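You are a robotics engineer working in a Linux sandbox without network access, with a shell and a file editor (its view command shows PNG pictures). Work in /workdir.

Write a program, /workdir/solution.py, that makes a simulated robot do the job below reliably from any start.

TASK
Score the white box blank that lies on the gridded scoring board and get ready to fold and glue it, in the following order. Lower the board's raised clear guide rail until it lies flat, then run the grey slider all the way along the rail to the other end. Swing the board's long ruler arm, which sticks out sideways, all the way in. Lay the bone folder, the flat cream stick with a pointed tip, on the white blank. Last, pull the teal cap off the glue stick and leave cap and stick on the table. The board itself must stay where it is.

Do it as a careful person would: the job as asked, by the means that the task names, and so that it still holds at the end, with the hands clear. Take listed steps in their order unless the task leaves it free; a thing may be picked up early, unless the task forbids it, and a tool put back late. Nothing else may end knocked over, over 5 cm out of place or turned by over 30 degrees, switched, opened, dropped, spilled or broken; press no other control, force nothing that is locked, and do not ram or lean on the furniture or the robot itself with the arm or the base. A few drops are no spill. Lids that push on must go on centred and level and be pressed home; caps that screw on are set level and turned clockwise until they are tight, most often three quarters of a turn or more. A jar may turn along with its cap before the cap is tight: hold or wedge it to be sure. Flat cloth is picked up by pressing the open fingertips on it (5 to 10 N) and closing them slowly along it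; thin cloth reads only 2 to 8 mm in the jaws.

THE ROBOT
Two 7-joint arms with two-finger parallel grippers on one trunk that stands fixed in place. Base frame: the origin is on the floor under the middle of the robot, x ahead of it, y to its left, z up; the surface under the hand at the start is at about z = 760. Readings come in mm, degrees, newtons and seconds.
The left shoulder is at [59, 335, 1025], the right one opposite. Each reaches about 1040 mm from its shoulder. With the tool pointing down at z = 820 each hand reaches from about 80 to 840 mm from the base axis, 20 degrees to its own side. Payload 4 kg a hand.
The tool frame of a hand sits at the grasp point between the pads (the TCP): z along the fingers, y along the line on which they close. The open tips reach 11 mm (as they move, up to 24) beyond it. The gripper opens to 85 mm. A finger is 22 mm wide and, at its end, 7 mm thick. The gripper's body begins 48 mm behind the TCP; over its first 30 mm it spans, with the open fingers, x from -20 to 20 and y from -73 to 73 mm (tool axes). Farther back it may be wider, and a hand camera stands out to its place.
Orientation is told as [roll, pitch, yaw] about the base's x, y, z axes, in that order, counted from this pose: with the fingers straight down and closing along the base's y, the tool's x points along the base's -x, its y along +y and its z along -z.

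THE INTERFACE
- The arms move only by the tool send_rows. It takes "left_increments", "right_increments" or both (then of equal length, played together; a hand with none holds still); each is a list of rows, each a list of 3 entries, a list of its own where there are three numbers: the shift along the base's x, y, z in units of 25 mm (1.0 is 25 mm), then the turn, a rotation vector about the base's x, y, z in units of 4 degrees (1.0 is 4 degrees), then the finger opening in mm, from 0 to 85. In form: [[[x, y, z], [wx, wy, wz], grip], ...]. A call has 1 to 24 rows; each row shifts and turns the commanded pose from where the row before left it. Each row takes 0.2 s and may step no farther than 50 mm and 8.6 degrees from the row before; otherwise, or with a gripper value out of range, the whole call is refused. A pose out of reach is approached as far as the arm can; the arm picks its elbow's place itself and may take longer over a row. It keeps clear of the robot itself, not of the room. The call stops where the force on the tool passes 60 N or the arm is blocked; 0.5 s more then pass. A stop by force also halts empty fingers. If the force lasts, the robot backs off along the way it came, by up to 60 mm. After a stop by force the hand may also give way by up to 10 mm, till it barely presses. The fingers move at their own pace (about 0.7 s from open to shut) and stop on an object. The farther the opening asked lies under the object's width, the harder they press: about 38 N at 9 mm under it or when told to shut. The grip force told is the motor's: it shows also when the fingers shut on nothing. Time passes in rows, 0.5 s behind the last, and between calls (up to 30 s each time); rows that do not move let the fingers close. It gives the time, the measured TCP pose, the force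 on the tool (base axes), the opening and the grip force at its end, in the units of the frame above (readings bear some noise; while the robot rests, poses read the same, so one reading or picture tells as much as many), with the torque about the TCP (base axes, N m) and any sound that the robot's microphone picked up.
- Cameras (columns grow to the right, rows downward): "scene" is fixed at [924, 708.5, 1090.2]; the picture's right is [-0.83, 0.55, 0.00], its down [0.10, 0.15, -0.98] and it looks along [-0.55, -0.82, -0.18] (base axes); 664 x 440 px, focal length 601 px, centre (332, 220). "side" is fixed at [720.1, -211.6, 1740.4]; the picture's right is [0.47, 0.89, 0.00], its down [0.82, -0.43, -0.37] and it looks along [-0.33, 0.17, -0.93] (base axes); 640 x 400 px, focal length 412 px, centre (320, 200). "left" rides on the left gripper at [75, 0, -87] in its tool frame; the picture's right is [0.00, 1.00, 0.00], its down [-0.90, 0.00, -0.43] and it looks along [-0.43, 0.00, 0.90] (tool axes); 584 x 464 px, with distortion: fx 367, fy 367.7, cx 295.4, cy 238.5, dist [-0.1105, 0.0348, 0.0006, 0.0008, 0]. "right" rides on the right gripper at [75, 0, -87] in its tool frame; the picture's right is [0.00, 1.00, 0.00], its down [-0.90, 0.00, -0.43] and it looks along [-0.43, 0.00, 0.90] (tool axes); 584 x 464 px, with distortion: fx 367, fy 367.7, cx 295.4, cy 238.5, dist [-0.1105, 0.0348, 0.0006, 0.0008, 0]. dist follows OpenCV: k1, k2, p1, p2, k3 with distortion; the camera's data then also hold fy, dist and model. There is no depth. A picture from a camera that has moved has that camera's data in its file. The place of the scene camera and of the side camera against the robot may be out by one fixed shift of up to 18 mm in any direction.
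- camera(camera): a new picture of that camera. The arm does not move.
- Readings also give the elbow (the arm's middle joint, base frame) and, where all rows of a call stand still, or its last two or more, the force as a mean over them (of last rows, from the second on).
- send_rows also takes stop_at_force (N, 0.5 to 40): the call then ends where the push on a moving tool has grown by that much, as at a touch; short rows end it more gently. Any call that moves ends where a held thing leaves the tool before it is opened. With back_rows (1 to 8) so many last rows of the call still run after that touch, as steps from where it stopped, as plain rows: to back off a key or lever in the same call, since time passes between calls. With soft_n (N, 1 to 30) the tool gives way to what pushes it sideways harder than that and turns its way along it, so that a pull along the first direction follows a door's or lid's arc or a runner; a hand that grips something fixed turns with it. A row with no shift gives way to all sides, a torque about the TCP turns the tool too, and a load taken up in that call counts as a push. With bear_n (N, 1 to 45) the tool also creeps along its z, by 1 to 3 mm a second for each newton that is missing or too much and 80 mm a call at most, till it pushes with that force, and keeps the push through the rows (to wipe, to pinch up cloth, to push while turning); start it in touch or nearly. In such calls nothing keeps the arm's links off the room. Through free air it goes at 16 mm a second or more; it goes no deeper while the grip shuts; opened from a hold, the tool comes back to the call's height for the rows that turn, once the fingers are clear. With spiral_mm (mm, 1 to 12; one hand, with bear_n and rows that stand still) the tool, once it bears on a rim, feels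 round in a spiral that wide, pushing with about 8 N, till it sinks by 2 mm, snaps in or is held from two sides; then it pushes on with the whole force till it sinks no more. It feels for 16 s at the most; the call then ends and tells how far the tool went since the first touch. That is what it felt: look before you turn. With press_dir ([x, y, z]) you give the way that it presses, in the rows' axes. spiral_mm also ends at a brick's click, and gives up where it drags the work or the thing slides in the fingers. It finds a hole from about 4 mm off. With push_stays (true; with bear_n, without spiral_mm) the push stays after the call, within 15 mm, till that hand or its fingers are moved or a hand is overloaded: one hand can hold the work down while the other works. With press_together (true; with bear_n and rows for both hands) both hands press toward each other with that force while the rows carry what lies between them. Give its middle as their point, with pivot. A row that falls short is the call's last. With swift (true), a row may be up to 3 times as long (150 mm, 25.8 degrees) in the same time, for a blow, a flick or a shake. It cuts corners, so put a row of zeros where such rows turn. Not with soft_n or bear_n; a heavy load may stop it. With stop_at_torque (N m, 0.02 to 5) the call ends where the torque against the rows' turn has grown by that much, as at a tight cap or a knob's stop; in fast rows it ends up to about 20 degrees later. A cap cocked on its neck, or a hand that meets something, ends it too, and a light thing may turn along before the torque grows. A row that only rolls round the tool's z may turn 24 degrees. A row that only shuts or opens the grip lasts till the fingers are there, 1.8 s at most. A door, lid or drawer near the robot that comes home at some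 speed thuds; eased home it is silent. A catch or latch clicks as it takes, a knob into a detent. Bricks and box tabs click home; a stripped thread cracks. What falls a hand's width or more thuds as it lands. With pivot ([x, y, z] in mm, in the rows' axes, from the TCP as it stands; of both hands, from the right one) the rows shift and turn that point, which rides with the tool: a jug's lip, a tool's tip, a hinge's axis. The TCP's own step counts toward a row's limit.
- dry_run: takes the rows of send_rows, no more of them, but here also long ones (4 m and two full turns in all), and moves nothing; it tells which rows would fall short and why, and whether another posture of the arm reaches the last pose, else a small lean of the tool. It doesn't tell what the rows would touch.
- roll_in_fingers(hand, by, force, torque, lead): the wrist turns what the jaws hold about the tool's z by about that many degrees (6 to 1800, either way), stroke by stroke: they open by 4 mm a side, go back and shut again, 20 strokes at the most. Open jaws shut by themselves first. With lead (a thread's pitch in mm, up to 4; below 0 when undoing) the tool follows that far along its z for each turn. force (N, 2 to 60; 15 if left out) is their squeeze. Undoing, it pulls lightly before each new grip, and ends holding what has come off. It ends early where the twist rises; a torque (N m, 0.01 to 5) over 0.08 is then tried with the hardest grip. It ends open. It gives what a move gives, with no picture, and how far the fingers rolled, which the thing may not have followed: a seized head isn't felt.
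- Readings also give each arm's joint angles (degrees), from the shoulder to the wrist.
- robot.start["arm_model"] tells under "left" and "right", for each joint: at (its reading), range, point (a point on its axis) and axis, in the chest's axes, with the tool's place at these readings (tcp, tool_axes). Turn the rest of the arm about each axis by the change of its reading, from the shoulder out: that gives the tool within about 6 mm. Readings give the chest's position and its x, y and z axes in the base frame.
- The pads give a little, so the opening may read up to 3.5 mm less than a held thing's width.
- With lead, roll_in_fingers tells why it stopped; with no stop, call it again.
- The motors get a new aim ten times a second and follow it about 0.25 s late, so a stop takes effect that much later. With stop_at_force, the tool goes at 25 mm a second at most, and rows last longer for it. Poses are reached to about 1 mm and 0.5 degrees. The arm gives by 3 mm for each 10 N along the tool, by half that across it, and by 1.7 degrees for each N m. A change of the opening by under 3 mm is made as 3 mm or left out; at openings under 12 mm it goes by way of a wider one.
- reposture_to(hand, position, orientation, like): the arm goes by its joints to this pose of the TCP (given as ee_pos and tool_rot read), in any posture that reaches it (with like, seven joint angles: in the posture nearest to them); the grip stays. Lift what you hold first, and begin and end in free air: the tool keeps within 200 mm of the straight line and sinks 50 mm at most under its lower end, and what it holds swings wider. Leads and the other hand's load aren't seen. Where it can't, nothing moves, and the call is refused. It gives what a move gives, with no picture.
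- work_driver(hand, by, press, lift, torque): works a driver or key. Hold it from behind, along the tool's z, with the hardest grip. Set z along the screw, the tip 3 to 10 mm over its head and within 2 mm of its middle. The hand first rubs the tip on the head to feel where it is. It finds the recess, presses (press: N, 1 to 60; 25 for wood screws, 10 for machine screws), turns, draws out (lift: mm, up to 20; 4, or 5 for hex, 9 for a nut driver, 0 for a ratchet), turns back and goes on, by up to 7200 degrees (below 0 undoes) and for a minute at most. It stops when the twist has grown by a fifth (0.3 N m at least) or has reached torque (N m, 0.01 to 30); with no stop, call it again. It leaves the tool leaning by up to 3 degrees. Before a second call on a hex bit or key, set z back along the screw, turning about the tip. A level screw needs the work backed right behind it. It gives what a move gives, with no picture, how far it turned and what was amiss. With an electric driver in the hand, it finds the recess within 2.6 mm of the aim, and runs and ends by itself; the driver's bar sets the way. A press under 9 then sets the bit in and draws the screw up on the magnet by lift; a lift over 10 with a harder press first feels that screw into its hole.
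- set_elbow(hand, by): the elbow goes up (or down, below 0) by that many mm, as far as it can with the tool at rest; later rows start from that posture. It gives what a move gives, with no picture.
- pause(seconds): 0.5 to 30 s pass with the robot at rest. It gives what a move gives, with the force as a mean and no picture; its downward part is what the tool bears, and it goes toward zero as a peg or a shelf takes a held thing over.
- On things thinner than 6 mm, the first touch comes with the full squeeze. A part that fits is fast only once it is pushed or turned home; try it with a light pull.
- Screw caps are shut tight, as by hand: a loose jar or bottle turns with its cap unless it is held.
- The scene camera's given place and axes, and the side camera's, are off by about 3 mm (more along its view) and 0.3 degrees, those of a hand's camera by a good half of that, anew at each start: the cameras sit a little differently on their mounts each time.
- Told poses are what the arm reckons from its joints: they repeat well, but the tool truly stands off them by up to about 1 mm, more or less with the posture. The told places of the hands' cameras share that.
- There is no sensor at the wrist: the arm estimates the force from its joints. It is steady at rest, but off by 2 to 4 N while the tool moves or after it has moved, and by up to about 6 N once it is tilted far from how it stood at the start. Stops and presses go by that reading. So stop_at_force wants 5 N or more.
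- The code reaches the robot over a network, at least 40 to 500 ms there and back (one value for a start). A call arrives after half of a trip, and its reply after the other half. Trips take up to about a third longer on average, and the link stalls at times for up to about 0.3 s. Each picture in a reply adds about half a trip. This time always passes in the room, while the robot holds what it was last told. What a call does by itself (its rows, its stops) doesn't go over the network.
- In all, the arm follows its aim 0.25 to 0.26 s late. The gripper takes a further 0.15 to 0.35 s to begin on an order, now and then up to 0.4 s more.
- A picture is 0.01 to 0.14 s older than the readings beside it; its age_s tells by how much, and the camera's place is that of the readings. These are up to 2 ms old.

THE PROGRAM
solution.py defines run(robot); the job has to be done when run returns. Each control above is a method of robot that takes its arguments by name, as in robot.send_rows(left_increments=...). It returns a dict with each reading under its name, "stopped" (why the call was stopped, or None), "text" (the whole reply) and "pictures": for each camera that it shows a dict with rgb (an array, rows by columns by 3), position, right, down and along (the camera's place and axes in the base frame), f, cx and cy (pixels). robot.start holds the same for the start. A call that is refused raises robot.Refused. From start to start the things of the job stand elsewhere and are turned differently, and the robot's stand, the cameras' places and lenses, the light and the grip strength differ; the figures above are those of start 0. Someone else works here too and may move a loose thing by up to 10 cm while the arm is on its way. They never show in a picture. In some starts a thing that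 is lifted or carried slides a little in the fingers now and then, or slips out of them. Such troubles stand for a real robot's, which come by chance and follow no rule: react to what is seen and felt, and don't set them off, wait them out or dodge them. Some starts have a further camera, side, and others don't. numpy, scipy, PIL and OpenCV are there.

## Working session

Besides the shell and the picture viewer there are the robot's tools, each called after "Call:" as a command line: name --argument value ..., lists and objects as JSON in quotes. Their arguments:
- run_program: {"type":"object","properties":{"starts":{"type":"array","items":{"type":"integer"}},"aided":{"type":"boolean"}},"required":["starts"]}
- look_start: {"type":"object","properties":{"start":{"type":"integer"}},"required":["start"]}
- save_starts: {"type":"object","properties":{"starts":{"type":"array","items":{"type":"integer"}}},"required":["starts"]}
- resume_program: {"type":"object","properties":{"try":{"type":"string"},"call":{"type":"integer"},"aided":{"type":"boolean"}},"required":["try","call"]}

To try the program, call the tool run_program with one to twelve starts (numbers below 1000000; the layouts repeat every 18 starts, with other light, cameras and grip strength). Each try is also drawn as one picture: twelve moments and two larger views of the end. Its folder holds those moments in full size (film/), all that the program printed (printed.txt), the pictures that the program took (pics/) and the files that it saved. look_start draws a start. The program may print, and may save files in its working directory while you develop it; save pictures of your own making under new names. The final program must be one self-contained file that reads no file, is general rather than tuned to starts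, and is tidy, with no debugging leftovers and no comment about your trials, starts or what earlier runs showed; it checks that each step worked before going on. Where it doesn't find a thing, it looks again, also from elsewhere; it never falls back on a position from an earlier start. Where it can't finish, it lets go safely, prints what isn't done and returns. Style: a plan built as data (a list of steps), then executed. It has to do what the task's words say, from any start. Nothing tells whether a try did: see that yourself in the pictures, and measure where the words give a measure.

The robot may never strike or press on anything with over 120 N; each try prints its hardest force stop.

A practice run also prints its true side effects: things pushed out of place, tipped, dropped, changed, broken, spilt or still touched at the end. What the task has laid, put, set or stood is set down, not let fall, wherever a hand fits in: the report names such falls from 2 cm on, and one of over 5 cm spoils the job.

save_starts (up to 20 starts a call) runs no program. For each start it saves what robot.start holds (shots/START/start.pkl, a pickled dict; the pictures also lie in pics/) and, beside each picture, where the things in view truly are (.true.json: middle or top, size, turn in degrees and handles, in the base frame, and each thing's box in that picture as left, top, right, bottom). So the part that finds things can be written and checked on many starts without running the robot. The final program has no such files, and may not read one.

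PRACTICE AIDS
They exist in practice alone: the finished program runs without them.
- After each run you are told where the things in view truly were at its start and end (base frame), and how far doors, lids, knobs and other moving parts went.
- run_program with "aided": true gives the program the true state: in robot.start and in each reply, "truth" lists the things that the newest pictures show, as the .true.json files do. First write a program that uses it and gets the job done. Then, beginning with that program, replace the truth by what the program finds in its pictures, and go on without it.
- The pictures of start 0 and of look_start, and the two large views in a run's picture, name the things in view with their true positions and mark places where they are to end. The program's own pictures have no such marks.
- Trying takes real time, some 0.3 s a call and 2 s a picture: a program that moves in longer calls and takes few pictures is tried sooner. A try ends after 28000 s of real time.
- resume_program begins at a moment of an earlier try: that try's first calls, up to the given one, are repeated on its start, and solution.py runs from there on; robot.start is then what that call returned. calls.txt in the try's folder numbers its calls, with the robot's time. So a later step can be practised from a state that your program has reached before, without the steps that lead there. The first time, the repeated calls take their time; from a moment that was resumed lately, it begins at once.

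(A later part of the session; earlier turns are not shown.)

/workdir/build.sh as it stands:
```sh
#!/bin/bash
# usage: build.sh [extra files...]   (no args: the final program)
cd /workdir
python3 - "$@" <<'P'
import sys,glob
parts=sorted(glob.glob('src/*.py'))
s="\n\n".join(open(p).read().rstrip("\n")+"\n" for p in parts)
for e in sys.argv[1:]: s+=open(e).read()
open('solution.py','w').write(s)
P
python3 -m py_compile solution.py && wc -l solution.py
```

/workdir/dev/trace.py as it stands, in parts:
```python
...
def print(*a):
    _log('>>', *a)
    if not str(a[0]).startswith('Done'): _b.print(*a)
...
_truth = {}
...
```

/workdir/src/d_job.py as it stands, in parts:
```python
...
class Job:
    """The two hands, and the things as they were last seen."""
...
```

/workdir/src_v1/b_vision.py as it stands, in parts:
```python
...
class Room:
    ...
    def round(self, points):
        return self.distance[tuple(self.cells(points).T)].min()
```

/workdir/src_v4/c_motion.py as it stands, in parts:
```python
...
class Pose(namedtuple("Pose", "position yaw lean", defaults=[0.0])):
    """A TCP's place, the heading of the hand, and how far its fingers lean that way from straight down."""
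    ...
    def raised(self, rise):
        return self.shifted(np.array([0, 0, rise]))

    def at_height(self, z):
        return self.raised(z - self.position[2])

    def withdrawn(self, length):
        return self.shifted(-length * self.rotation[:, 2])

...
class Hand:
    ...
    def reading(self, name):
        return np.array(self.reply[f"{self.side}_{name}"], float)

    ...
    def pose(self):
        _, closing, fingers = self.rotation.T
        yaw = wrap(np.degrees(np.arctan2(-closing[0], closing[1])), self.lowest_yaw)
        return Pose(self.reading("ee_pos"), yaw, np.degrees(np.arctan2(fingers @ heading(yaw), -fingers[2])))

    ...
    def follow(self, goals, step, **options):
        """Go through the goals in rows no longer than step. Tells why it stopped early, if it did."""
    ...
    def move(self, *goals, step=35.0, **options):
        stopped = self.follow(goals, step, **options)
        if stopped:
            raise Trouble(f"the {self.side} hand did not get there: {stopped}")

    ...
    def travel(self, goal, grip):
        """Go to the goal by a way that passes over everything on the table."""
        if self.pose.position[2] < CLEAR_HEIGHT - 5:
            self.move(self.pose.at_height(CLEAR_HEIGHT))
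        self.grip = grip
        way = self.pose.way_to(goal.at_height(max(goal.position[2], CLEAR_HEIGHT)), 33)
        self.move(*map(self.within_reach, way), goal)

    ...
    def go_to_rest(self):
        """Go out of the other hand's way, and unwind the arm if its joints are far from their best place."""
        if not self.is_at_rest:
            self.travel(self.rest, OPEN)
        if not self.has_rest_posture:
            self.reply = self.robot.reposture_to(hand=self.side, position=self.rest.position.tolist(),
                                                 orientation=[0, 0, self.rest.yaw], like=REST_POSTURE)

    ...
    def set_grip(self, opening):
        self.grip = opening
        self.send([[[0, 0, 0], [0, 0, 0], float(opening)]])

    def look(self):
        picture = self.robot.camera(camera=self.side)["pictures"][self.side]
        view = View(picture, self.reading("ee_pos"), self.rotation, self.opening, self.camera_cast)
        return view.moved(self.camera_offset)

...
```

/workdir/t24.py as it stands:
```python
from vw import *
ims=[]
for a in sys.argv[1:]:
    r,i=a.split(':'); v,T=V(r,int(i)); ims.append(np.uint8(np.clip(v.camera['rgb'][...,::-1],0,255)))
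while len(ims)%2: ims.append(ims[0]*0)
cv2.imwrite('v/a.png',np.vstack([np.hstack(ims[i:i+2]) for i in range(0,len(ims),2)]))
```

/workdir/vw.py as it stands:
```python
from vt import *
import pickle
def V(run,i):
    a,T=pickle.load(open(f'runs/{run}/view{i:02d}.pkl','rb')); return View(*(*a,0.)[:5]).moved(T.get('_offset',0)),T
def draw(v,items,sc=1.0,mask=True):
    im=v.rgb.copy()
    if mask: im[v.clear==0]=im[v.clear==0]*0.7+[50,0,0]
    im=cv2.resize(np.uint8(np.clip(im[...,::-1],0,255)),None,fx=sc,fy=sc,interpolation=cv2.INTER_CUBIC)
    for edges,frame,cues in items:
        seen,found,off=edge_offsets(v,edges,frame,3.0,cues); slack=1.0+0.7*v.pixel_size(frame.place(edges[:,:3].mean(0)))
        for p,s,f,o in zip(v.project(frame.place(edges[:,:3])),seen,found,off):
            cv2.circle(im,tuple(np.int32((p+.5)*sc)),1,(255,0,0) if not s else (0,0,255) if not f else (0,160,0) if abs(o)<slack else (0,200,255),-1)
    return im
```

```bash
cd /workdir && cat src/b_vision.py
```

```text
# ---------------------------------------------------------------- vision

class View:
    """A hand camera's picture, with the part that the hand's own fingers hide marked."""

    def __init__(self, picture, tcp, rotation, opening, cast):
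        self.camera = picture
        self.rgb = cv2.GaussianBlur(picture["rgb"].astype(np.float32), (0, 0), 0.6)
        red, green, blue = np.moveaxis(cv2.GaussianBlur(self.rgb, (0, 0), 0.8), 2, 0)
        self.grey = self.rgb.mean(2)
        self.cream = np.log((red + green + 20) / (2 * blue + 20)) - cast
        self.teal = (np.minimum(green, blue) - red) / (np.maximum(green, blue) + 10) > 0.18
        self.white = (blue > 0.55 * red) & (self.grey > 40) & ~self.teal
        self.clear = np.ones(self.grey.shape, np.float32)
        inner, tip = opening / 2 - 1, tip_reach(opening) + 1
        pad = [(x, inner + y, tip - z) for x in (-12, 12) for y in (0, 12) for z in (0, 40)]
        link = [(x, y, z) for x in (-20, 20)
                for y, z in ((inner, tip - 38), (inner + 24, tip - 38), (74, -60), (0, -48))]
        for part in (pad, link):
            for side in (1, -1):
                pixels = self.project(tcp + (np.array(part) * [1, side, 1]) @ rotation.T, lens=False)
                cv2.fillConvexPoly(self.clear, cv2.convexHull(np.int32(pixels)), 0)
        self.clear = cv2.erode(self.clear, np.ones((13, 13)))

    def moved(self, offset):
        """The same picture, taken as if the camera sat this much farther along its view."""
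        view = copy(self)
        view.camera = {**self.camera, "position": self.camera["position"] + offset * self.camera["along"]}
        return view

    def project(self, points, lens=True):
        camera = self.camera
        ray = points - camera["position"]
        depth = np.maximum(ray @ camera["along"], 1.0)
        x, y = ray @ camera["right"] / depth, ray @ camera["down"] / depth
        if lens:
            k1, k2, p1, p2, k3 = camera["dist"]
            r2 = np.minimum(x * x + y * y, 4.0)
            gain = 1 + r2 * (k1 + r2 * (k2 + r2 * k3))
            x, y = (x * gain + 2 * p1 * x * y + p2 * (r2 + 2 * x * x),
                    y * gain + 2 * p2 * x * y + p1 * (r2 + 2 * y * y))
        return np.stack([camera["cx"] + camera["f"] * x, camera["cy"] + camera["fy"] * y], -1)

    def on_plane(self, pixel, z):
        """The point at height z that this pixel shows."""
        camera = self.camera
        matrix = np.array([[camera["f"], 0, camera["cx"]], [0, camera["fy"], camera["cy"]], [0, 0, 1]])
        x, y = cv2.undistortPoints(np.array([[pixel]], float), matrix, np.array(camera["dist"], float))[0, 0]
        ray = camera["along"] + x * camera["right"] + y * camera["down"]
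        return camera["position"] + ray * (z - camera["position"][2]) / ray[2]

    def middle(self):
        """The point on the table in the middle of the picture's clear part."""
        return self.on_plane((self.camera["cx"], 0.7 * self.camera["cy"]), TABLE)

    def sample(self, points, *layers):
        """Whether each point is in sight, then each layer's values at the points."""
        pixels = np.clip(self.project(points), -99, 9999).astype(np.float32).reshape(len(points), -1, 2)
        seen, *values = (cv2.remap(layer, pixels, None, cv2.INTER_LINEAR) for layer in (self.clear, *layers))
        shape = points.shape[:-1]
        return [seen.reshape(shape) > 0.99] + [v.reshape(shape + v.shape[2:]) for v in values]

    def pixel_size(self, point):
        return np.linalg.norm(point - self.camera["position"]) / self.camera["f"]


Fit = namedtuple("Fit", "frame seen support")       # the shares of the shape in sight, and borne out
Folder = namedtuple("Folder", "frame surface on_edge")      # surface: the height of what it rests on
Stick = namedtuple("Stick", "foot capped")
Cap = namedtuple("Cap", "centre stands yaw")        # yaw: the heading of its axis, if it lies

# An outline is told by its brightness, or between pale surfaces by its creamier tint.
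Cues = namedtuple("Cues", "grey tint")
GREY, TINT, EITHER = Cues(True, False), Cues(False, True), Cues(True, True)


def edge_offsets(view, edges, frame, reach, cues):
    """For each outline sample: is it in sight, is there an edge near it, and how far off is that."""
    step = 0.25
    points, normals = frame.place(edges[:, :3]), edges[:, 3:] @ frame.axes
    blur = max(0.6, 0.8 * view.pixel_size(points.mean(0)))
    margin, half = int(2.5 * blur / step), int(reach / step)
    offsets = np.arange(-half - margin, half + margin + 1) * step
    across = normals[:, None, None] * offsets[:, None, None]
    along = np.cross(normals, [0, 0, 1])[:, None, None] * np.linspace(-1.5, 1.5, 5)[:, None]
    seen, grey, cream = view.sample(points[:, None, None] + across + along, view.grey, view.cream)

    def rise(layer):
        return gaussian_filter1d(layer.mean(2), blur / step, order=1)[:, margin:-margin] * 2.5 * blur / step

    strength = cues.grey * rise(grey) / (0.15 * (grey.max((1, 2)) + 10))[:, None]
    if cues.tint:
        pale = grey.min((1, 2)) > 0.45 * grey.max((1, 2))
        pale &= cream.max((1, 2)) < 0.5
        tint = rise(cream) / 0.022
        strength = np.where(pale[:, None], np.maximum(tint, -0.4 * cues.grey * tint), strength)
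    offsets = offsets[margin:-margin]
    best = np.argmax(strength * (1 - 0.3 * (offsets / reach) ** 2), 1)
    seen = seen.all((1, 2))
    return seen, seen & (strength[np.arange(len(best)), best] > 1), offsets[best]


def refine(view, edges, frame, cues=GREY, reaches=(6, 6, 4, 4, 2.5, 2.5)):
    """Move a frame until its outline lies on the picture's edges."""
    slopes = np.column_stack([edges[:, 3:5], np.radians(edges[:, 0] * edges[:, 4] - edges[:, 1] * edges[:, 3])])
    for reach in reaches:
        _, found, offsets = edge_offsets(view, edges, frame, reach, cues)
        shift = np.zeros(3)
        for scale in (reach, reach / 2, reach / 4, reach / 4):
            weights = found / (1 + ((offsets - slopes @ shift) / scale) ** 2) ** 2
            weighted = slopes.T * weights
            shift = np.linalg.solve(weighted @ slopes + np.diag([0.5, 0.5, 5]), weighted @ offsets)
        frame = frame.child(*shift)
    return Fit(frame, *agreement(view, edges, frame, cues))


def agreement(view, edges, frame, cues=GREY):
    """The share of an outline that is in sight, and the share of that which lies on an edge."""
    seen, found, offsets = edge_offsets(view, edges, frame, 3.0, cues)
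    slack = 1.0 + 0.7 * view.pixel_size(frame.place(edges[:, :3].mean(0)))
    return seen.mean(), np.sum(found & (abs(offsets) < slack)) / max(seen.sum(), 1)


def search(view, edges, window, yaws, cues=GREY, keep=4):
    """Slide and turn an outline over a window of the table and refine the best few matches."""
    step = 2.0
    radius = int(np.hypot(edges[:, 0], edges[:, 1]).max() / step) + 2
    border = radius * step
    points = grid(window[0] - border, window[1] + border, window[2] - border, window[3] + border, edges[0, 2], step)
    seen, grey, cream = view.sample(points, view.grey, view.cream)
    around = np.ones((5, 5))
    lightest = cv2.dilate(grey, around)

    def slope(layer):
        return np.dstack(np.gradient(cv2.GaussianBlur(layer, (0, 0), 0.8)))

    field = cues.grey * slope(grey) / (0.08 * (lightest + 10))[..., None]
    if cues.tint:
        pale = (cv2.erode(grey, around) > 0.45 * lightest) & (cv2.dilate(cream, around) < 0.5)
        field = np.where(pale[..., None], slope(cream) / 0.015, field)
    field *= (cv2.erode(np.uint8(seen), around) / np.sqrt(1 + (field ** 2).sum(2)))[..., None]
    scores = []
    for yaw in yaws:
        axes = Frame(0, 0, yaw).axes
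        cells = np.rint(edges[:, :3] @ axes / step).astype(int) + radius
        template = np.zeros((2 * radius + 1, 2 * radius + 1, 2), np.float32)
        np.add.at(template, (cells[:, 0], cells[:, 1]), (edges[:, 3:] @ axes)[:, :2])
        scores.append(cv2.matchTemplate(np.float32(field), template, cv2.TM_CCORR))
    scores, fits = np.array(scores), []
    for _ in range(keep):
        k, i, j = np.unravel_index(np.argmax(scores), scores.shape)
        fits.append(refine(view, edges, Frame(*points[i + radius, j + radius, :2], yaws[k]), cues))
        alike = abs(wrap(yaws - yaws[k])) < 20
        scores[alike, max(i - 8, 0):i + 9, max(j - 8, 0):j + 9] = -np.inf
    return sorted(fits, key=lambda fit: -fit.seen * fit.support)


def scan(view, edges, frames):
    """The index of the frame at which an outline stands out best."""
    points = np.array([frame.place(edges[:, :3]) for frame in frames])
    normals = np.array([edges[:, 3:] @ frame.axes for frame in frames])
    gap = max(0.8, view.pixel_size(points.mean((0, 1))))
    seen_in, inside = view.sample(points + gap * normals, view.grey)
    seen_out, outside = view.sample(points - gap * normals, view.grey)
    contrast = np.tanh(4 * (inside - outside) / (np.maximum(inside, outside) + 60)) * (seen_in & seen_out)
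    return int(np.argmax(gaussian_filter1d(contrast.sum(1), 1.5)))


def tint_of(view, points):
    """How much creamier than white the picture is at these points."""
    seen, cream = view.sample(points, view.cream)
    return float(np.median(cream[seen])) if seen.any() else 0.0


def fit_board(view, near=None):
    """Fit the board near a frame, or wherever it lies."""
    near = near or search(view, BOARD_EDGES, (350, 750, -250, 250), np.arange(-45, 45.1, 1.5), keep=2)[0].frame
    # Its far end has two like lines, so the fit is begun from either side of them as well.
    return max((refine(view, BOARD_EDGES, near.child(u, 0)) for u in (0, -7, 7)), key=lambda fit: fit.support)


def find_board(view, near=None):
    fit = fit_board(view, near)
    return fit.frame if fit.seen > 0.25 and fit.support > 0.6 else None


def gauge_on_board(view):
    """The board's frame, and what it tells of the camera: its offset along its view, and its colour cast."""
    near, seen, _ = fit_board(view)
    if seen < 0.85:
        return None
    offsets = np.arange(-12, 12.1, 1.5)
    fits = [fit_board(view.moved(offset), near) for offset in offsets]
    supports = np.array([fit.support for fit in fits])
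    best = round(np.median(np.flatnonzero(supports > supports.max() - 0.05)))
    cast = tint_of(view, near.place(BOARD_WHITE))
    return (fits[best].frame, offsets[best], cast) if supports[best] > 0.7 else None


def find_slider(view, board):
    """The slider's u, if it is seen on the rail and the rail lies flat."""
    places = np.arange(SLIDER_END - 8, SLIDER_START + 8, 0.2)
    frames = [board.child(u, SLIDER_V) for u in places]
    best = scan(view, SLIDER_EDGES, frames)
    seen, support = agreement(view, SLIDER_EDGES, frames[best])
    return places[best] if seen > 0.8 and support > 0.6 else None


def find_ruler(view, board):
    """How far the ruler is swung in."""
    swings = np.arange(-4, RULER_SWING + 4, 0.1)
    frames = [ruler_frame(board, swing) for swing in swings]
    best = scan(view, RULER_EDGES, frames)
    seen, support = agreement(view, RULER_EDGES, frames[best])
    return swings[best] if seen > 0.4 and support > 0.6 else None


def find_blank(view, board, last):
    """The blank's frame. Its last one is tried first, since the folder on it can pass for an edge."""
    window = (board.x - 80, board.x + 80, board.y - 60, board.y + 80)
    fits = [refine(view, BLANK_EDGES, last, TINT)] if last else []
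    fits += search(view, BLANK_EDGES, window, board.yaw + np.arange(-21, 21.1, 1.5), TINT, keep=2)
    return next((fit.frame for fit in fits if fit.seen > 0.6 and fit.support > 0.4), None)


def may_rest(outside, frame, surface, slope):
    """Whether a folder could rest that way; outside tells how far points lie from the board and its ruler."""
    uphill = np.linspace(-70, 70, 5) * (-1 if slope < 0 else 1)
    low, _, middle, *upper = outside(frame.place([[u, 0, 0] for u in uphill]))
    if slope:
        return low > 0 and middle > -20 and min(upper) < 10
    return middle < 15 if surface == BOARD_TOP else middle > 0


def is_creamy(view, points):
    return 0.12 < tint_of(view, points) < 0.3


def fit_lying_folder(view, frame, surface, slope):
    """The folder fitted near a frame, and a score that is zero for other pale strips.

    Its tint tells it from those, or its point does where glare washes the tint out.
    """
    shown = partial(on_folder, surface=surface, slope=slope)
    frame, seen, support = refine(view, shown(FOLDER_EDGES), frame, EITHER)
    creamy = is_creamy(view, frame.place(shown(FOLDER_MIDLINE)))
    pointed = all(np.prod(agreement(view, shown(flank), frame, EITHER)) > 0.55 for flank in FOLDER_FLANKS)
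    credible = seen > 0.7 and (creamy and support > 0.72 or pointed and support > 0.78)
    return credible * (seen * support - 0.03 * bool(slope)), Folder(frame, surface, False)


def fit_upright_folder(view, frame, surface):
    """The same for a folder that has fallen onto a long edge."""
    _, across, height = frame.local(view.camera["position"] - on_upright_folder([0, 0, 0], surface, 0))
    shown = partial(on_upright_folder, surface=surface, slant=abs(across) / height)
    frame, seen, support = refine(view, shown(FOLDER_EDGES), frame, EITHER)
    credible = seen > 0.7 and support > 0.8 and is_creamy(view, frame.place(shown(FOLDER_MIDLINE)))
    return credible * seen * support, Folder(frame, surface, True)


def find_folder(view, outside, centre, within):
    """The folder, if its middle lies this near to centre."""
    def matches(edges):
        window = (centre[0] - within, centre[0] + within, centre[1] - within, centre[1] + within)
        return [fit.frame for fit in search(view, edges, window, np.arange(0, 360, 4.0), EITHER)]

    def lying(level):
        for rough in matches(on_folder(FOLDER_EDGES, level, 0)):
            pixel = view.project(rough.place(on_folder([0, 0, 0], level, 0)))
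            for rest in FOLDER_RESTS:
                frame = Frame(*view.on_plane(pixel, on_folder([0, 0, 0], *rest)[2])[:2], rough.yaw)
                if may_rest(outside, frame, *rest):
                    yield fit_lying_folder(view, frame, *rest)

    def upright(level):
        for frame in matches(on_upright_folder(FOLDER_EDGES, level, 0.2)):
            if may_rest(outside, frame, level, 0):
                yield fit_upright_folder(view, frame, level)

    levels = (TABLE, BOARD_TOP) if outside(centre) < 1.5 * within + 60 else (TABLE,)
    for fits in (lying, upright):
        score, folder = max((fit for level in levels for fit in fits(level)), key=lambda fit: fit[0], default=(0, None))
        if score > 0:
            return folder
    return None


def cylinder_match(view, parts, foot):
    """How well upright cylinders standing at foot explain the teal and the white there, from 0 to 1."""
    hulls = [view.project(foot + cylinder(radius, bottom, top)) for radius, bottom, top, _ in parts]
    pixels = np.vstack(hulls)
    low = np.maximum(pixels.min(0).astype(int) - 6, 0)
    high = np.minimum(pixels.max(0).astype(int) + 7, view.teal.shape[::-1])
    if (high - low < 12).any():
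        return 0.0
    drawn = np.zeros((*(high - low)[::-1], 3), np.uint8)
    for hull, (*_, is_teal) in zip(hulls, parts):
        corners = cv2.convexHull(np.int32((hull - low) * 16))
        cv2.fillConvexPoly(drawn, corners, (255, 0, 0) if is_teal else (0, 255, 0), cv2.LINE_AA, 4)
    area = np.s_[low[1]:high[1], low[0]:high[0]]
    teal, white, clear = drawn[..., 0] / 255, drawn[..., 1] / 255, view.clear[area]
    found = view.teal[area] * clear
    teal_match = np.minimum(teal, found).sum() / max(np.maximum(teal, found).sum(), 1)
    white_match = ((white * view.white[area] * clear).sum() + 10) / (white.sum() + 10)
    return float(np.sqrt(teal_match) * white_match)


def find_cylinders(view, parts):
    """Where a glue stick of this build stands, and how well it matches."""
    _, _, stats, centres = cv2.connectedComponentsWithStats(np.uint8(view.teal * view.clear))
    moves = [heading(angle) for angle in range(0, 360, 45)]
    best, best_match = None, 0.0
    for centre in centres[1:][stats[1:, cv2.CC_STAT_AREA] > 60]:
        for height in (parts[-1][2] - 10, 10):
            foot = view.on_plane(centre, TABLE + height) - [0, 0, height]
            match = cylinder_match(view, parts, foot)
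            for step in (8, 4, 4, 2, 2, 1, 1, 0.5, 0.25):
                trials = [(cylinder_match(view, parts, foot + step * move), foot + step * move) for move in moves]
                match, foot = max([(match, foot)] + trials, key=lambda trial: trial[0])
            if match > best_match:
                best, best_match = foot, match
    return best, best_match


def find_stick(view):
    """The standing glue stick, with its cap on or off."""
    capped_foot, capped_match = find_cylinders(view, CAPPED_STICK)
    open_foot, open_match = find_cylinders(view, OPEN_STICK)
    if capped_match > max(open_match, 0.65):
        return Stick(capped_foot, True)
    return Stick(open_foot, False) if open_match > max(capped_match, 0.45) else None


def cap_matches(view, blob):
    """For each way in which the cap may stand or lie: how like this convex blob it would look."""
    moments = cv2.moments(blob)
    area, middle = moments["m00"], np.array([moments["m10"], moments["m01"]]) / moments["m00"]
    rims = cylinder(GLUE_WIDTH / 2, -CAP_HEIGHT / 2, CAP_HEIGHT / 2)
    for stands, yaw in [(True, 90)] + [(False, yaw) for yaw in range(0, 180, 3)]:
        centre = view.on_plane(middle, TABLE + (CAP_HEIGHT if stands else GLUE_WIDTH) / 2)
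        turned = rims if stands else rims[:, ::-1] @ Frame(0, 0, yaw).axes
        hull = cv2.convexHull(np.float32(view.project(centre + turned)))
        scale = np.sqrt(area / max(cv2.contourArea(hull), 1))
        if 0.9 < scale < 1.15:
            common, _ = cv2.intersectConvexConvex(blob, np.float32(middle + scale * (hull - middle)))
            yield common / (2 * area - common), Cap(centre, stands, yaw)


def find_cap(view, foot, likeness, lead):
    """The loose cap, told by its silhouette; foot is where the open stick stands.

    From some sides it looks much the same standing and lying; one must then match better by the lead.
    """
    teal = np.uint8(view.teal * view.clear)
    cv2.fillConvexPoly(teal, cv2.convexHull(np.int32(view.project(foot + cylinder(14, -1, CAP_FOOT + 2)))), 0)
    contours, _ = cv2.findContours(cv2.morphologyEx(teal, cv2.MORPH_CLOSE, np.ones((7, 7))),
                                   cv2.RETR_EXTERNAL, cv2.CHAIN_APPROX_SIMPLE)
    matches = [match for contour in contours if cv2.contourArea(contour) > 150
               for match in cap_matches(view, np.float32(cv2.convexHull(contour)))]
    best, cap = max(matches, key=lambda match: match[0], default=(0, None))
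    rival = max((match for match, other in matches if other.stands != cap.stands), default=0)
    return cap if best > max(likeness, rival + lead) else None


class Room:
    """A map, from one picture, of how much bare table lies round each point."""
    STEP = 2.0

    def __init__(self, view, free=None):
        self.corner = view.middle() - [320, 320, 0]
        points = self.corner + grid(0, 640, 0, 640, 0, self.STEP)
        seen, rgb = view.sample(points, cv2.GaussianBlur(view.rgb, (0, 0), 1.5))
        grey = rgb.mean(2)
        brown = seen & (rgb[..., 0] > 1.15 * rgb[..., 2]) & (rgb[..., 0] > rgb[..., 1])
        bare = np.uint8(brown & (grey < 1.9 * np.percentile(grey[brown] if brown.any() else grey, 40) + 8))
        if free is not None:
            hull = cv2.convexHull(np.int32(self.cells(free)[:, ::-1]))
            bare |= cv2.dilate(cv2.fillConvexPoly(np.zeros_like(bare), hull, 1), np.ones((9, 9)))
        self.distance = cv2.distanceTransform(np.pad(bare[1:-1, 1:-1], 1), cv2.DIST_L2, 5) * self.STEP

    def cells(self, points):
        return np.clip((np.atleast_2d(points) - self.corner)[:, :2] / self.STEP, 0, 640 / self.STEP - 1).astype(int)

    def clearance(self, points):
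        return self.distance[tuple(self.cells(points).T)].min()
```

```bash
cd /workdir && cat > dev/e13.py <<'E'

def run(robot):
    job = Job(robot); L, R = job.left, job.right
    sh = lambda: [{k: _truth.get(n, {}).get(k) for k in ('centre', 'tilt', 'yaw')} for n in ('glue stick', 'glue stick cap')]
    L.look(); print('left', sh())
    R.look(); print('right', sh())
    L.grip = 45; R.grip = 12
    R.set_grip(60); R.look(); print('opened', sh())
    R.move(R.pose.withdrawn(70), step=12); R.look(); print('withdrawn', sh())
E
./build.sh dev/trace.py dev/e13.py
```

```text
1431 solution.py
```

Call:
resume_program --try "037_start401" --call 109 --aided true

```text
start 401: the program ran to its end; ended at 244 s after 6 calls; force stops 0; side effects: glue stick tipped; glue stick was pushed out of place; picture: runs/038_start401/film.png
truly, at the start (base frame, mm): clear guide rail middle [552.0, 65.0, 813.0], turned to 91.0 degrees (shut 0.0, open 92.0); scoring slider middle [708.0, 70.0, 823.0], slid to 0.0 (shut 0.0, open 305.0); swing-out ruler middle [404.0, -245.0, 773.0], turned to 0.0 degrees (shut 88.0, open 0.0); bone folder middle [544.0, -470.0, 763.0], turned 177.0 degrees; white box blank middle [560.0, -30.0, 779.0], its own corners [[451.0, 28.0, 779.0], [453.0, -93.0, 779.0], [669.0, -88.0, 779.0], [667.0, 32.0, 779.0]], 100% lying open; glue stick middle [485.0, 230.0, 801.0], turned -90.0 degrees; glue stick cap middle [485.0, 230.0, 839.0], turned -90.0 degrees; scoring board middle [550.0, -50.0, 774.0], turned -90.0 degrees; scoring button middle [708.0, 77.0, 822.0], slid to -0.0 (shut 0.0, open 2.0); pulpboard coaster middle [635.0, -540.0, 761.0], turned -88.0 degrees
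truly, at the end (base frame, mm): clear guide rail middle [552.0, 37.0, 783.0], turned to -0.0 degrees (shut 0.0, open 92.0); scoring slider middle [403.0, 28.0, 787.0], slid to 305.0 (shut 0.0, open 305.0); swing-out ruler middle [492.0, -163.0, 773.0], turned to 88.0 degrees (shut 88.0, open 0.0); bone folder middle [560.0, -39.0, 782.0], turned -179.0 degrees; white box blank middle [560.0, -29.0, 779.0], its own corners [[451.0, 29.0, 779.0], [453.0, -92.0, 779.0], [669.0, -88.0, 779.0], [667.0, 33.0, 779.0]], 100% lying open; glue stick middle [527.0, 240.0, 772.0], turned -63.0 degrees; scoring button middle [403.0, 28.0, 795.0], slid to -0.0 (shut 0.0, open 2.0); glue stick cap middle [595.0, 337.0, 773.0], turned -136.0 degrees; orange box blank middle [715.0, 285.0, 760.0], its own corners [[612.0, 352.0, 761.0], [604.0, 232.0, 761.0], [819.0, 218.0, 761.0], [827.0, 338.0, 761.0]], 100% lying open; scoring board middle [550.0, -50.0, 774.0], turned -90.0 degrees; scored card base middle [710.0, 445.0, 760.0], its own corners [[600.0, 511.0, 761.0], [605.0, 371.0, 761.0], [820.0, 379.0, 761.0], [816.0, 518.0, 761.0]], 100% lying open; purple card sheet middle [710.0, 615.0, 760.0], its own corners [[605.0, 688.0, 761.0], [600.0, 549.0, 761.0], [816.0, 541.0, 761.0], [820.0, 681.0, 761.0]], 100% lying open; punch ram middle [940.0, 285.0, 785.0], slid to -0.0 (shut 0.0, open 11.0); yellow card strip middle [935.0, 205.0, 760.0], its own corners [[864.0, 222.0, 761.0], [867.0, 177.0, 761.0], [1006.0, 187.0, 761.0], [1003.0, 232.0, 761.0]], 100% lying open; grid sheet middle [748.0, -99.0, 760.0], its own corners [[608.0, 117.0, 760.0], [608.0, -315.0, 760.0], [888.0, -315.0, 760.0], [888.0, 117.0, 760.0]], 100% lying open; punch lever middle [962.0, 285.0, 801.0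], turned to -0.0 degrees (shut 0.0, open 8.0)
truly, parts that move: clear guide rail turns from 0 (shut) to 92 (open) degrees: 91 at the start, -0 to 91 on the way, -0 at the end; scoring slider slides from 0 (shut) to 305 (open) mm: 0 at the start, 0 to 305 on the way, 305 at the end; swing-out ruler turns from 88 (shut) to 0 (open) degrees: 0 at the start, 0 to 88 on the way, 88 at the end; scoring button slides from 0 (shut) to 2 (open) mm: -0 at the start, -0 to -0 on the way, -0 at the end; punch ram slides from 0 (shut) to 11 (open) mm: -0 at the start, -0 to -0 on the way, -0 at the end; punch lever turns from 0 (shut) to 8 (open) degrees: -0 at the start, -0 to -0 on the way, -0 at the end; orange ink pad lid turns from 0 (shut) to 150 (open) degrees: -0 at the start, -0 to -0 on the way, -0 at the end
left [{'centre': [493.0, 235.0, 811.0], 'tilt': 31, 'yaw': -80.0}, {'centre': [543.0, 268.0, 773.0], 'tilt': 0, 'yaw': -90.0}]
right [{'centre': [493.0, 235.0, 811.0], 'tilt': 31, 'yaw': -80.0}, {'centre': [543.0, 268.0, 773.0], 'tilt': 0, 'yaw': -90.0}]
opened [{'centre': [527.0, 240.0, 772.0], 'tilt': 90, 'yaw': -63.0}, {'centre': [595.0, 337.0, 773.0], 'tilt': 0, 'yaw': -136.0}]
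withdrawn [{'centre': [527.0, 240.0, 772.0], 'tilt': 90, 'yaw': -63.0}, {'centre': [595.0, 337.0, 773.0], 'tilt': 0, 'yaw': -136.0}]
```

```bash
cd /workdir && cat > dev/e13.py <<'E'

def run(robot):
    job = Job(robot); L, R = job.left, job.right
    def sh(t):
        L.look(); a = [[_truth.get(n, {}).get(k) for k in ('centre', 'tilt', 'yaw')] for n in ('glue stick', 'glue stick cap')]
        R.reply = L.reply
        print(t, a, 'R', R.pose.position.round(1), R.opening, R.reading('finger_force'), R.reading('wrist_force'), 'L', L.opening, L.reading('finger_force'), L.reading('wrist_force'))
    sh('start')
    R.look()
    L.grip = 15; R.grip = 12
    p = L.pose
    for k in range(1, 9):
        L.move(p.raised(3 * k), step=3); sh(f'up {3*k}')
        if k in (1, 2, 4, 8): R.look()
E
./build.sh dev/trace.py dev/e13.py; python3 t24.py 038_start401:1 038_start401:2; cp v/a.png v/b.png
```

```text
1436 solution.py
```

View /workdir/v/b.png

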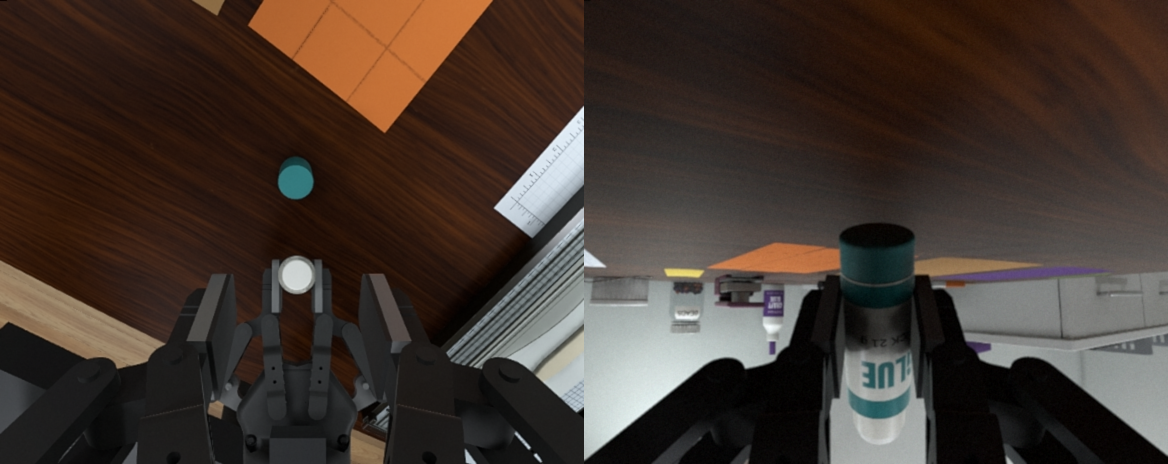

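Call:
resume_program --try "037_start401" --call 104 --aided true

```text
start 401: the program ran to its end; ended at 239 s after 22 calls; force stops 0; side effects: glue stick is still touched; glue stick/cap is still touched; picture: runs/039_start401/film.png
truly, at the start (base frame, mm): clear guide rail middle [552.0, 65.0, 813.0], turned to 91.0 degrees (shut 0.0, open 92.0); scoring slider middle [708.0, 70.0, 823.0], slid to 0.0 (shut 0.0, open 305.0); swing-out ruler middle [404.0, -245.0, 773.0], turned to 0.0 degrees (shut 88.0, open 0.0); bone folder middle [544.0, -470.0, 763.0], turned 177.0 degrees; white box blank middle [560.0, -30.0, 779.0], its own corners [[451.0, 28.0, 779.0], [453.0, -93.0, 779.0], [669.0, -88.0, 779.0], [667.0, 32.0, 779.0]], 100% lying open; glue stick middle [485.0, 230.0, 801.0], turned -90.0 degrees; glue stick cap middle [485.0, 230.0, 839.0], turned -90.0 degrees; scoring board middle [550.0, -50.0, 774.0], turned -90.0 degrees; scoring button middle [708.0, 77.0, 822.0], slid to -0.0 (shut 0.0, open 2.0); pulpboard coaster middle [635.0, -540.0, 761.0], turned -88.0 degrees
truly, at the end (base frame, mm): clear guide rail middle [552.0, 37.0, 783.0], turned to -0.0 degrees (shut 0.0, open 92.0); scoring slider middle [403.0, 28.0, 787.0], slid to 305.0 (shut 0.0, open 305.0); swing-out ruler middle [492.0, -163.0, 773.0], turned to 88.0 degrees (shut 88.0, open 0.0); bone folder middle [560.0, -39.0, 782.0], turned -179.0 degrees; white box blank middle [560.0, -29.0, 779.0], its own corners [[451.0, 29.0, 779.0], [453.0, -92.0, 779.0], [669.0, -88.0, 779.0], [667.0, 33.0, 779.0]], 100% lying open; glue stick middle [485.0, 230.0, 811.0], turned -90.0 degrees; glue stick cap middle [485.0, 230.0, 864.0],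 turned -90.0 degrees; scoring button middle [403.0, 28.0, 795.0], slid to -0.0 (shut 0.0, open 2.0); orange box blank middle [715.0, 285.0, 760.0], its own corners [[610.0, 351.0, 761.0], [604.0, 230.0, 761.0], [820.0, 219.0, 761.0], [826.0, 339.0, 761.0]], 100% lying open; scoring board middle [550.0, -50.0, 774.0], turned -90.0 degrees; scored card base middle [710.0, 445.0, 760.0], its own corners [[600.0, 511.0, 761.0], [605.0, 371.0, 761.0], [820.0, 379.0, 761.0], [816.0, 518.0, 761.0]], 100% lying open; grid sheet middle [748.0, -99.0, 760.0], its own corners [[608.0, 117.0, 760.0], [608.0, -315.0, 760.0], [888.0, -315.0, 760.0], [888.0, 117.0, 760.0]], 100% lying open
truly, parts that move: clear guide rail turns from 0 (shut) to 92 (open) degrees: 91 at the start, -0 to 91 on the way, -0 at the end; scoring slider slides from 0 (shut) to 305 (open) mm: 0 at the start, 0 to 305 on the way, 305 at the end; swing-out ruler turns from 88 (shut) to 0 (open) degrees: 0 at the start, 0 to 88 on the way, 88 at the end; scoring button slides from 0 (shut) to 2 (open) mm: -0 at the start, -0 to -0 on the way, -0 at the end; punch ram slides from 0 (shut) to 11 (open) mm: -0 at the start, -0 to -0 on the way, -0 at the end; punch lever turns from 0 (shut) to 8 (open) degrees: -0 at the start, -0 to -0 on the way, -0 at the end; orange ink pad lid turns from 0 (shut) to 150 (open) degrees: -0 at the start, -0 to -0 on the way, -0 at the end
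start [[[485.0, 230.0, 801.0], 0, -90.0], [[485.0, 230.0, 839.0], 0, -90.0]] R [477.9 225.2 808.3] 23.6 34.0 [-3.7 -0.9 -0.6] L 24.5 33.2 [-0.3  0.7  0.7]
up 3 [[[485.0, 230.0, 803.0], 0, -90.0], [[485.0, 230.0, 840.0], 0, -90.0]] R [478.  225.6 809. ] 23.6 33.3 [-3.9 -2.7  1.6] L 24.5 33.7 [-0.1  0.6 -2.5]
up 6 [[[485.0, 229.0, 810.0], 0, -90.0], [[485.0, 229.0, 848.0], 0, -90.0]] R [478.  224.9 806.9] 23.6 6.8 [-2.2 -1.7 -1.7] L 24.5 33.5 [-0.4  0.6 -0.6]
up 9 [[[485.0, 230.0, 810.0], 0, -90.0], [[485.0, 229.0, 848.0], 0, -90.0]] R [477.9 225.4 807.3] 23.6 33.9 [-2.4 -2.1 -1.8] L 24.5 33.1 [-0.1  1.   1.2]
up 12 [[[485.0, 230.0, 812.0], 0, -90.0], [[485.0, 230.0, 850.0], 0, -90.0]] R [477.8 225.8 809. ] 23.6 33.9 [-3.1 -1.5  0.6] L 24.5 33.1 [ 0.6  1.4 -2.2]
up 15 [[[485.0, 230.0, 815.0], 1, -90.0], [[485.0, 230.0, 853.0], 0, -90.0]] R [477.7 226.1 812.1] 23.6 33.5 [-3.9 -2.   6.8] L 24.5 33.3 [ 2.8  0.5 -7.8]
up 18 [[[485.0, 230.0, 810.0], 0, -90.0], [[486.0, 229.0, 860.0], 0, -90.0]] R [477.6 225.7 807.4] 23.6 33.7 [-1.8  1.3 -3.4] L 24.5 33.4 [-0.1 -0.3 -0.9]
up 21 [[[485.0, 230.0, 811.0], 0, -90.0], [[485.0, 229.0, 860.0], 1, -90.0]] R [477.8 225.6 807.8] 23.6 33.2 [-2.7  1.  -2.7] L 24.5 33.2 [0.3 1.3 0.2]
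up 24 [[[485.0, 230.0, 811.0], 0, -90.0], [[485.0, 230.0, 864.0], 1, -90.0]] R [477.8 225.6 807.8] 23.6 33.5 [-2.5  1.  -3.1] L 24.5 33.4 [-1.   0.2  0.7]
```

```bash
cd /workdir && grep view runs/039_start401/log.txt | cut -c1-120; python3 t24.py 039_start401:2 039_start401:6 039_start401:9 039_start401:14
```

```text
  view01 left |folder [560, -39, 782] -179.0 |stick [485, 230, 801] -90.0 |cap [485, 230, 839] -90.0 |board [550, -50, 7
  view02 right |folder [560, -39, 782] -179.0 |stick [485, 230, 801] -90.0 |cap [485, 230, 839] -90.0 |board [550, -50, 
  view03 left |folder [560, -39, 782] -179.0 |stick [485, 230, 803] -90.0 |cap [485, 230, 840] -90.0 |board [550, -50, 7
  view04 right |folder [560, -39, 782] -179.0 |stick [485, 230, 803] -90.0 |cap [485, 230, 841] -90.0 |board [550, -50, 
  view05 left |folder [560, -39, 782] -179.0 |stick [485, 229, 810] -90.0 |cap [485, 229, 848] -90.0 |board [550, -50, 7
  view06 right |folder [560, -39, 782] -179.0 |stick [485, 229, 810] -90.0 |cap [485, 229, 848] -90.0 |board [550, -50, 
  view07 left |folder [560, -39, 782] -179.0 |stick [485, 230, 810] -90.0 |cap [485, 229, 848] -90.0 |board [550, -50, 7
  view08 left |folder [560, -39, 782] -179.0 |stick [485, 230, 812] -90.0 |cap [485, 230, 850] -90.0 |board [550, -50, 7
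  view09 right |folder [560, -39, 782] -179.0 |stick [485, 230, 812] -90.0 |cap [485, 230, 850] -90.0 |board [550, -50, 
  view10 left |folder [560, -39, 782] -179.0 |stick [485, 230, 815] -90.0 tilt 1 |cap [485, 230, 853] -90.0 |board [550,
  view11 left |folder [560, -39, 782] -179.0 |stick [485, 230, 810] -90.0 |cap [486, 229, 860] -90.0 |board [550, -50, 7
  view12 left |folder [560, -39, 782] -179.0 |stick [485, 230, 811] -90.0 |cap [485, 229, 860] -90.0 tilt 1 |board [550,
  view13 left |folder [560, -39, 782] -179.0 |stick [485, 230, 811] -90.0 |cap [485, 230, 864] -90.0 tilt 1 |board [550,
  view14 right |folder [560, -39, 782] -179.0 |stick [485, 230, 811] -90.0 |cap [485, 230, 864] -90.0 tilt 1 |board [550
```

View /workdir/v/a.png

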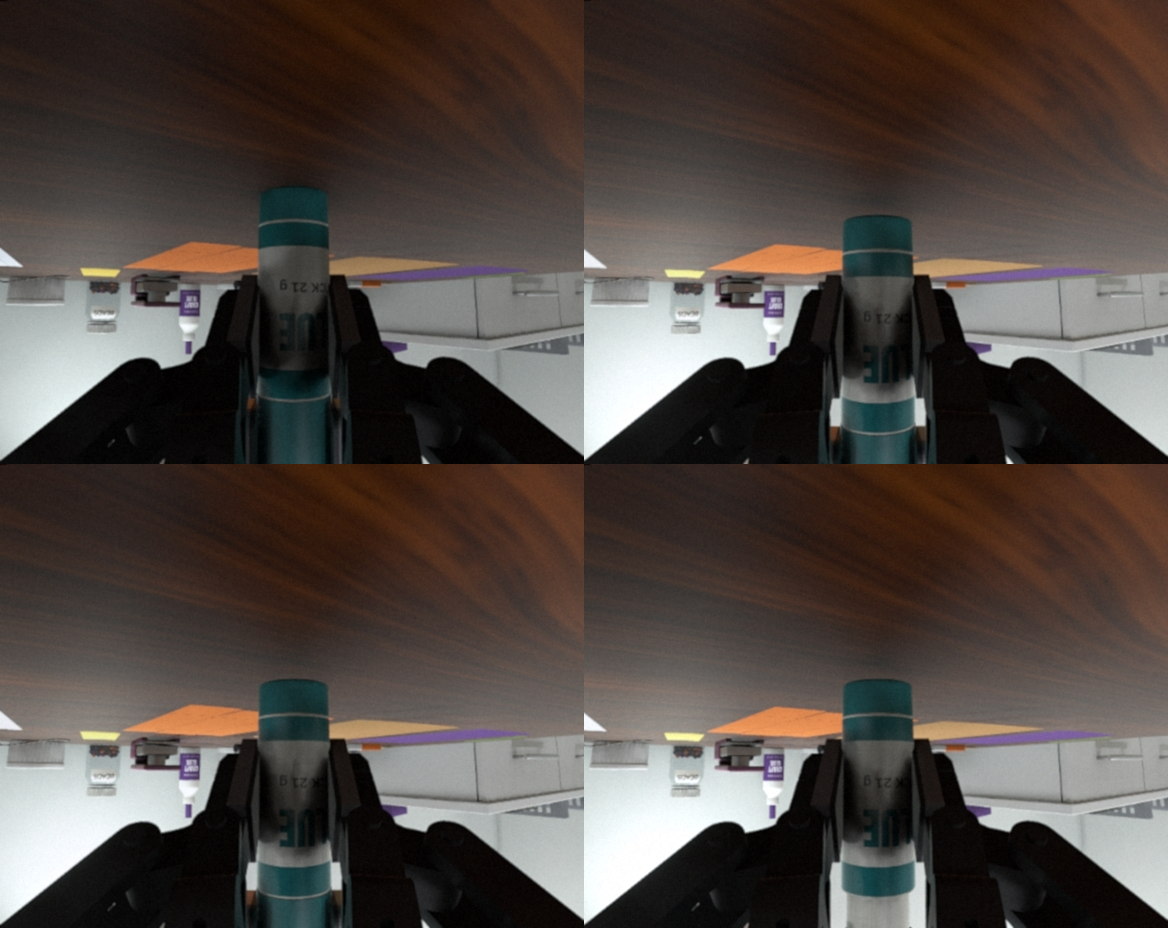

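```bash
cd /workdir && cat > dev/e13.py <<'E'

def run(robot):
    job = Job(robot); L, R = job.left, job.right
    L.grip = 85; R.grip = 12
    R.set_grip(60)
    R.move(R.pose.withdrawn(70), step=12)
    L.go_to_rest()
    for lean in (55, 50, 60):
        p = Pose(np.array([400., 290., 830.]), 40., lean)
        R.travel(p, 24)
        r = R.follow([p.at_height(775)], 1.0, stop_at_force=5)
        print(lean, r and r[:30], R.pose.position.round(1), round(R.pose.lean, 1), R.reading('wrist_force'), R.reading('ft_torque'))
        R.move(p)
E
./build.sh dev/trace.py dev/e13.py
```

```text
1435 solution.py
```

Call:
resume_program --try "037_start401" --call 101

```text
start 401: the program ran to its end; ended at 281 s after 21 calls; force stops 0; side effects: none; picture: runs/040_start401/film.png
truly, at the start (base frame, mm): clear guide rail middle [552.0, 65.0, 813.0], turned to 91.0 degrees (shut 0.0, open 92.0); scoring slider middle [708.0, 70.0, 823.0], slid to 0.0 (shut 0.0, open 305.0); swing-out ruler middle [404.0, -245.0, 773.0], turned to 0.0 degrees (shut 88.0, open 0.0); bone folder middle [544.0, -470.0, 763.0], turned 177.0 degrees; white box blank middle [560.0, -30.0, 779.0], its own corners [[451.0, 28.0, 779.0], [453.0, -93.0, 779.0], [669.0, -88.0, 779.0], [667.0, 32.0, 779.0]], 100% lying open; glue stick middle [485.0, 230.0, 801.0], turned -90.0 degrees; glue stick cap middle [485.0, 230.0, 839.0], turned -90.0 degrees; scoring board middle [550.0, -50.0, 774.0], turned -90.0 degrees; scoring button middle [708.0, 77.0, 822.0], slid to -0.0 (shut 0.0, open 2.0); pulpboard coaster middle [635.0, -540.0, 761.0], turned -88.0 degrees
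truly, at the end (base frame, mm): clear guide rail middle [552.0, 37.0, 783.0], turned to -0.0 degrees (shut 0.0, open 92.0); scoring slider middle [403.0, 28.0, 787.0], slid to 305.0 (shut 0.0, open 305.0); swing-out ruler middle [492.0, -163.0, 773.0], turned to 88.0 degrees (shut 88.0, open 0.0); bone folder middle [560.0, -39.0, 782.0], turned -179.0 degrees; white box blank middle [560.0, -29.0, 779.0], its own corners [[451.0, 29.0, 779.0], [453.0, -92.0, 779.0], [669.0, -88.0, 779.0], [667.0, 33.0, 779.0]], 100% lying open; glue stick middle [485.0, 230.0, 801.0], turned -90.0 degrees; glue stick cap middle [485.0, 230.0, 839.0], turned -90.0 degrees; scoring button middle [403.0, 28.0, 795.0], slid to -0.0 (shut 0.0, open 2.0); orange box blank middle [715.0, 285.0, 760.0], its own corners [[610.0, 351.0, 761.0], [604.0, 230.0, 761.0], [820.0, 219.0, 761.0], [826.0, 339.0, 761.0]], 100% lying open; scored card base middle [710.0, 445.0, 760.0], its own corners [[600.0, 511.0, 761.0], [605.0, 371.0, 761.0], [820.0, 379.0, 761.0], [816.0, 518.0, 761.0]], 100% lying open; scoring board middle [550.0, -50.0, 774.0], turned -90.0 degrees; purple card sheet middle [710.0, 615.0, 760.0], its own corners [[605.0, 688.0, 761.0], [600.0, 549.0, 761.0], [816.0, 541.0, 761.0], [820.0, 681.0, 761.0]], 100% lying open
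truly, parts that move: clear guide rail turns from 0 (shut) to 92 (open) degrees: 91 at the start, -0 to 91 on the way, -0 at the end; scoring slider slides from 0 (shut) to 305 (open) mm: 0 at the start, 0 to 305 on the way, 305 at the end; swing-out ruler turns from 88 (shut) to 0 (open) degrees: 0 at the start, 0 to 88 on the way, 88 at the end; scoring button slides from 0 (shut) to 2 (open) mm: -0 at the start, -0 to -0 on the way, -0 at the end; punch ram slides from 0 (shut) to 11 (open) mm: -0 at the start, -0 to -0 on the way, -0 at the end; punch lever turns from 0 (shut) to 8 (open) degrees: -0 at the start, -0 to -0 on the way, -0 at the end; orange ink pad lid turns from 0 (shut) to 150 (open) degrees: -0 at the start, -0 to -0 on the way, -0 at the end
55 stopped in row 5 (right hand): [399.9 289.8 782.3] 55.1 [-1.9  1.   1.2] [ 0.15 -0.09 -0.01]
50 stopped in row 6 (right hand): [399.7 290.2 783.4] 50.6 [-1.9 -0.7  0.8] [ 0.27 -0.17  0.08]
60 stopped in row 6 (right hand): [400.  290.7 781.3] 60.1 [-2.9  0.3  0.6] [ 0.24 -0.21 -0.08]
```

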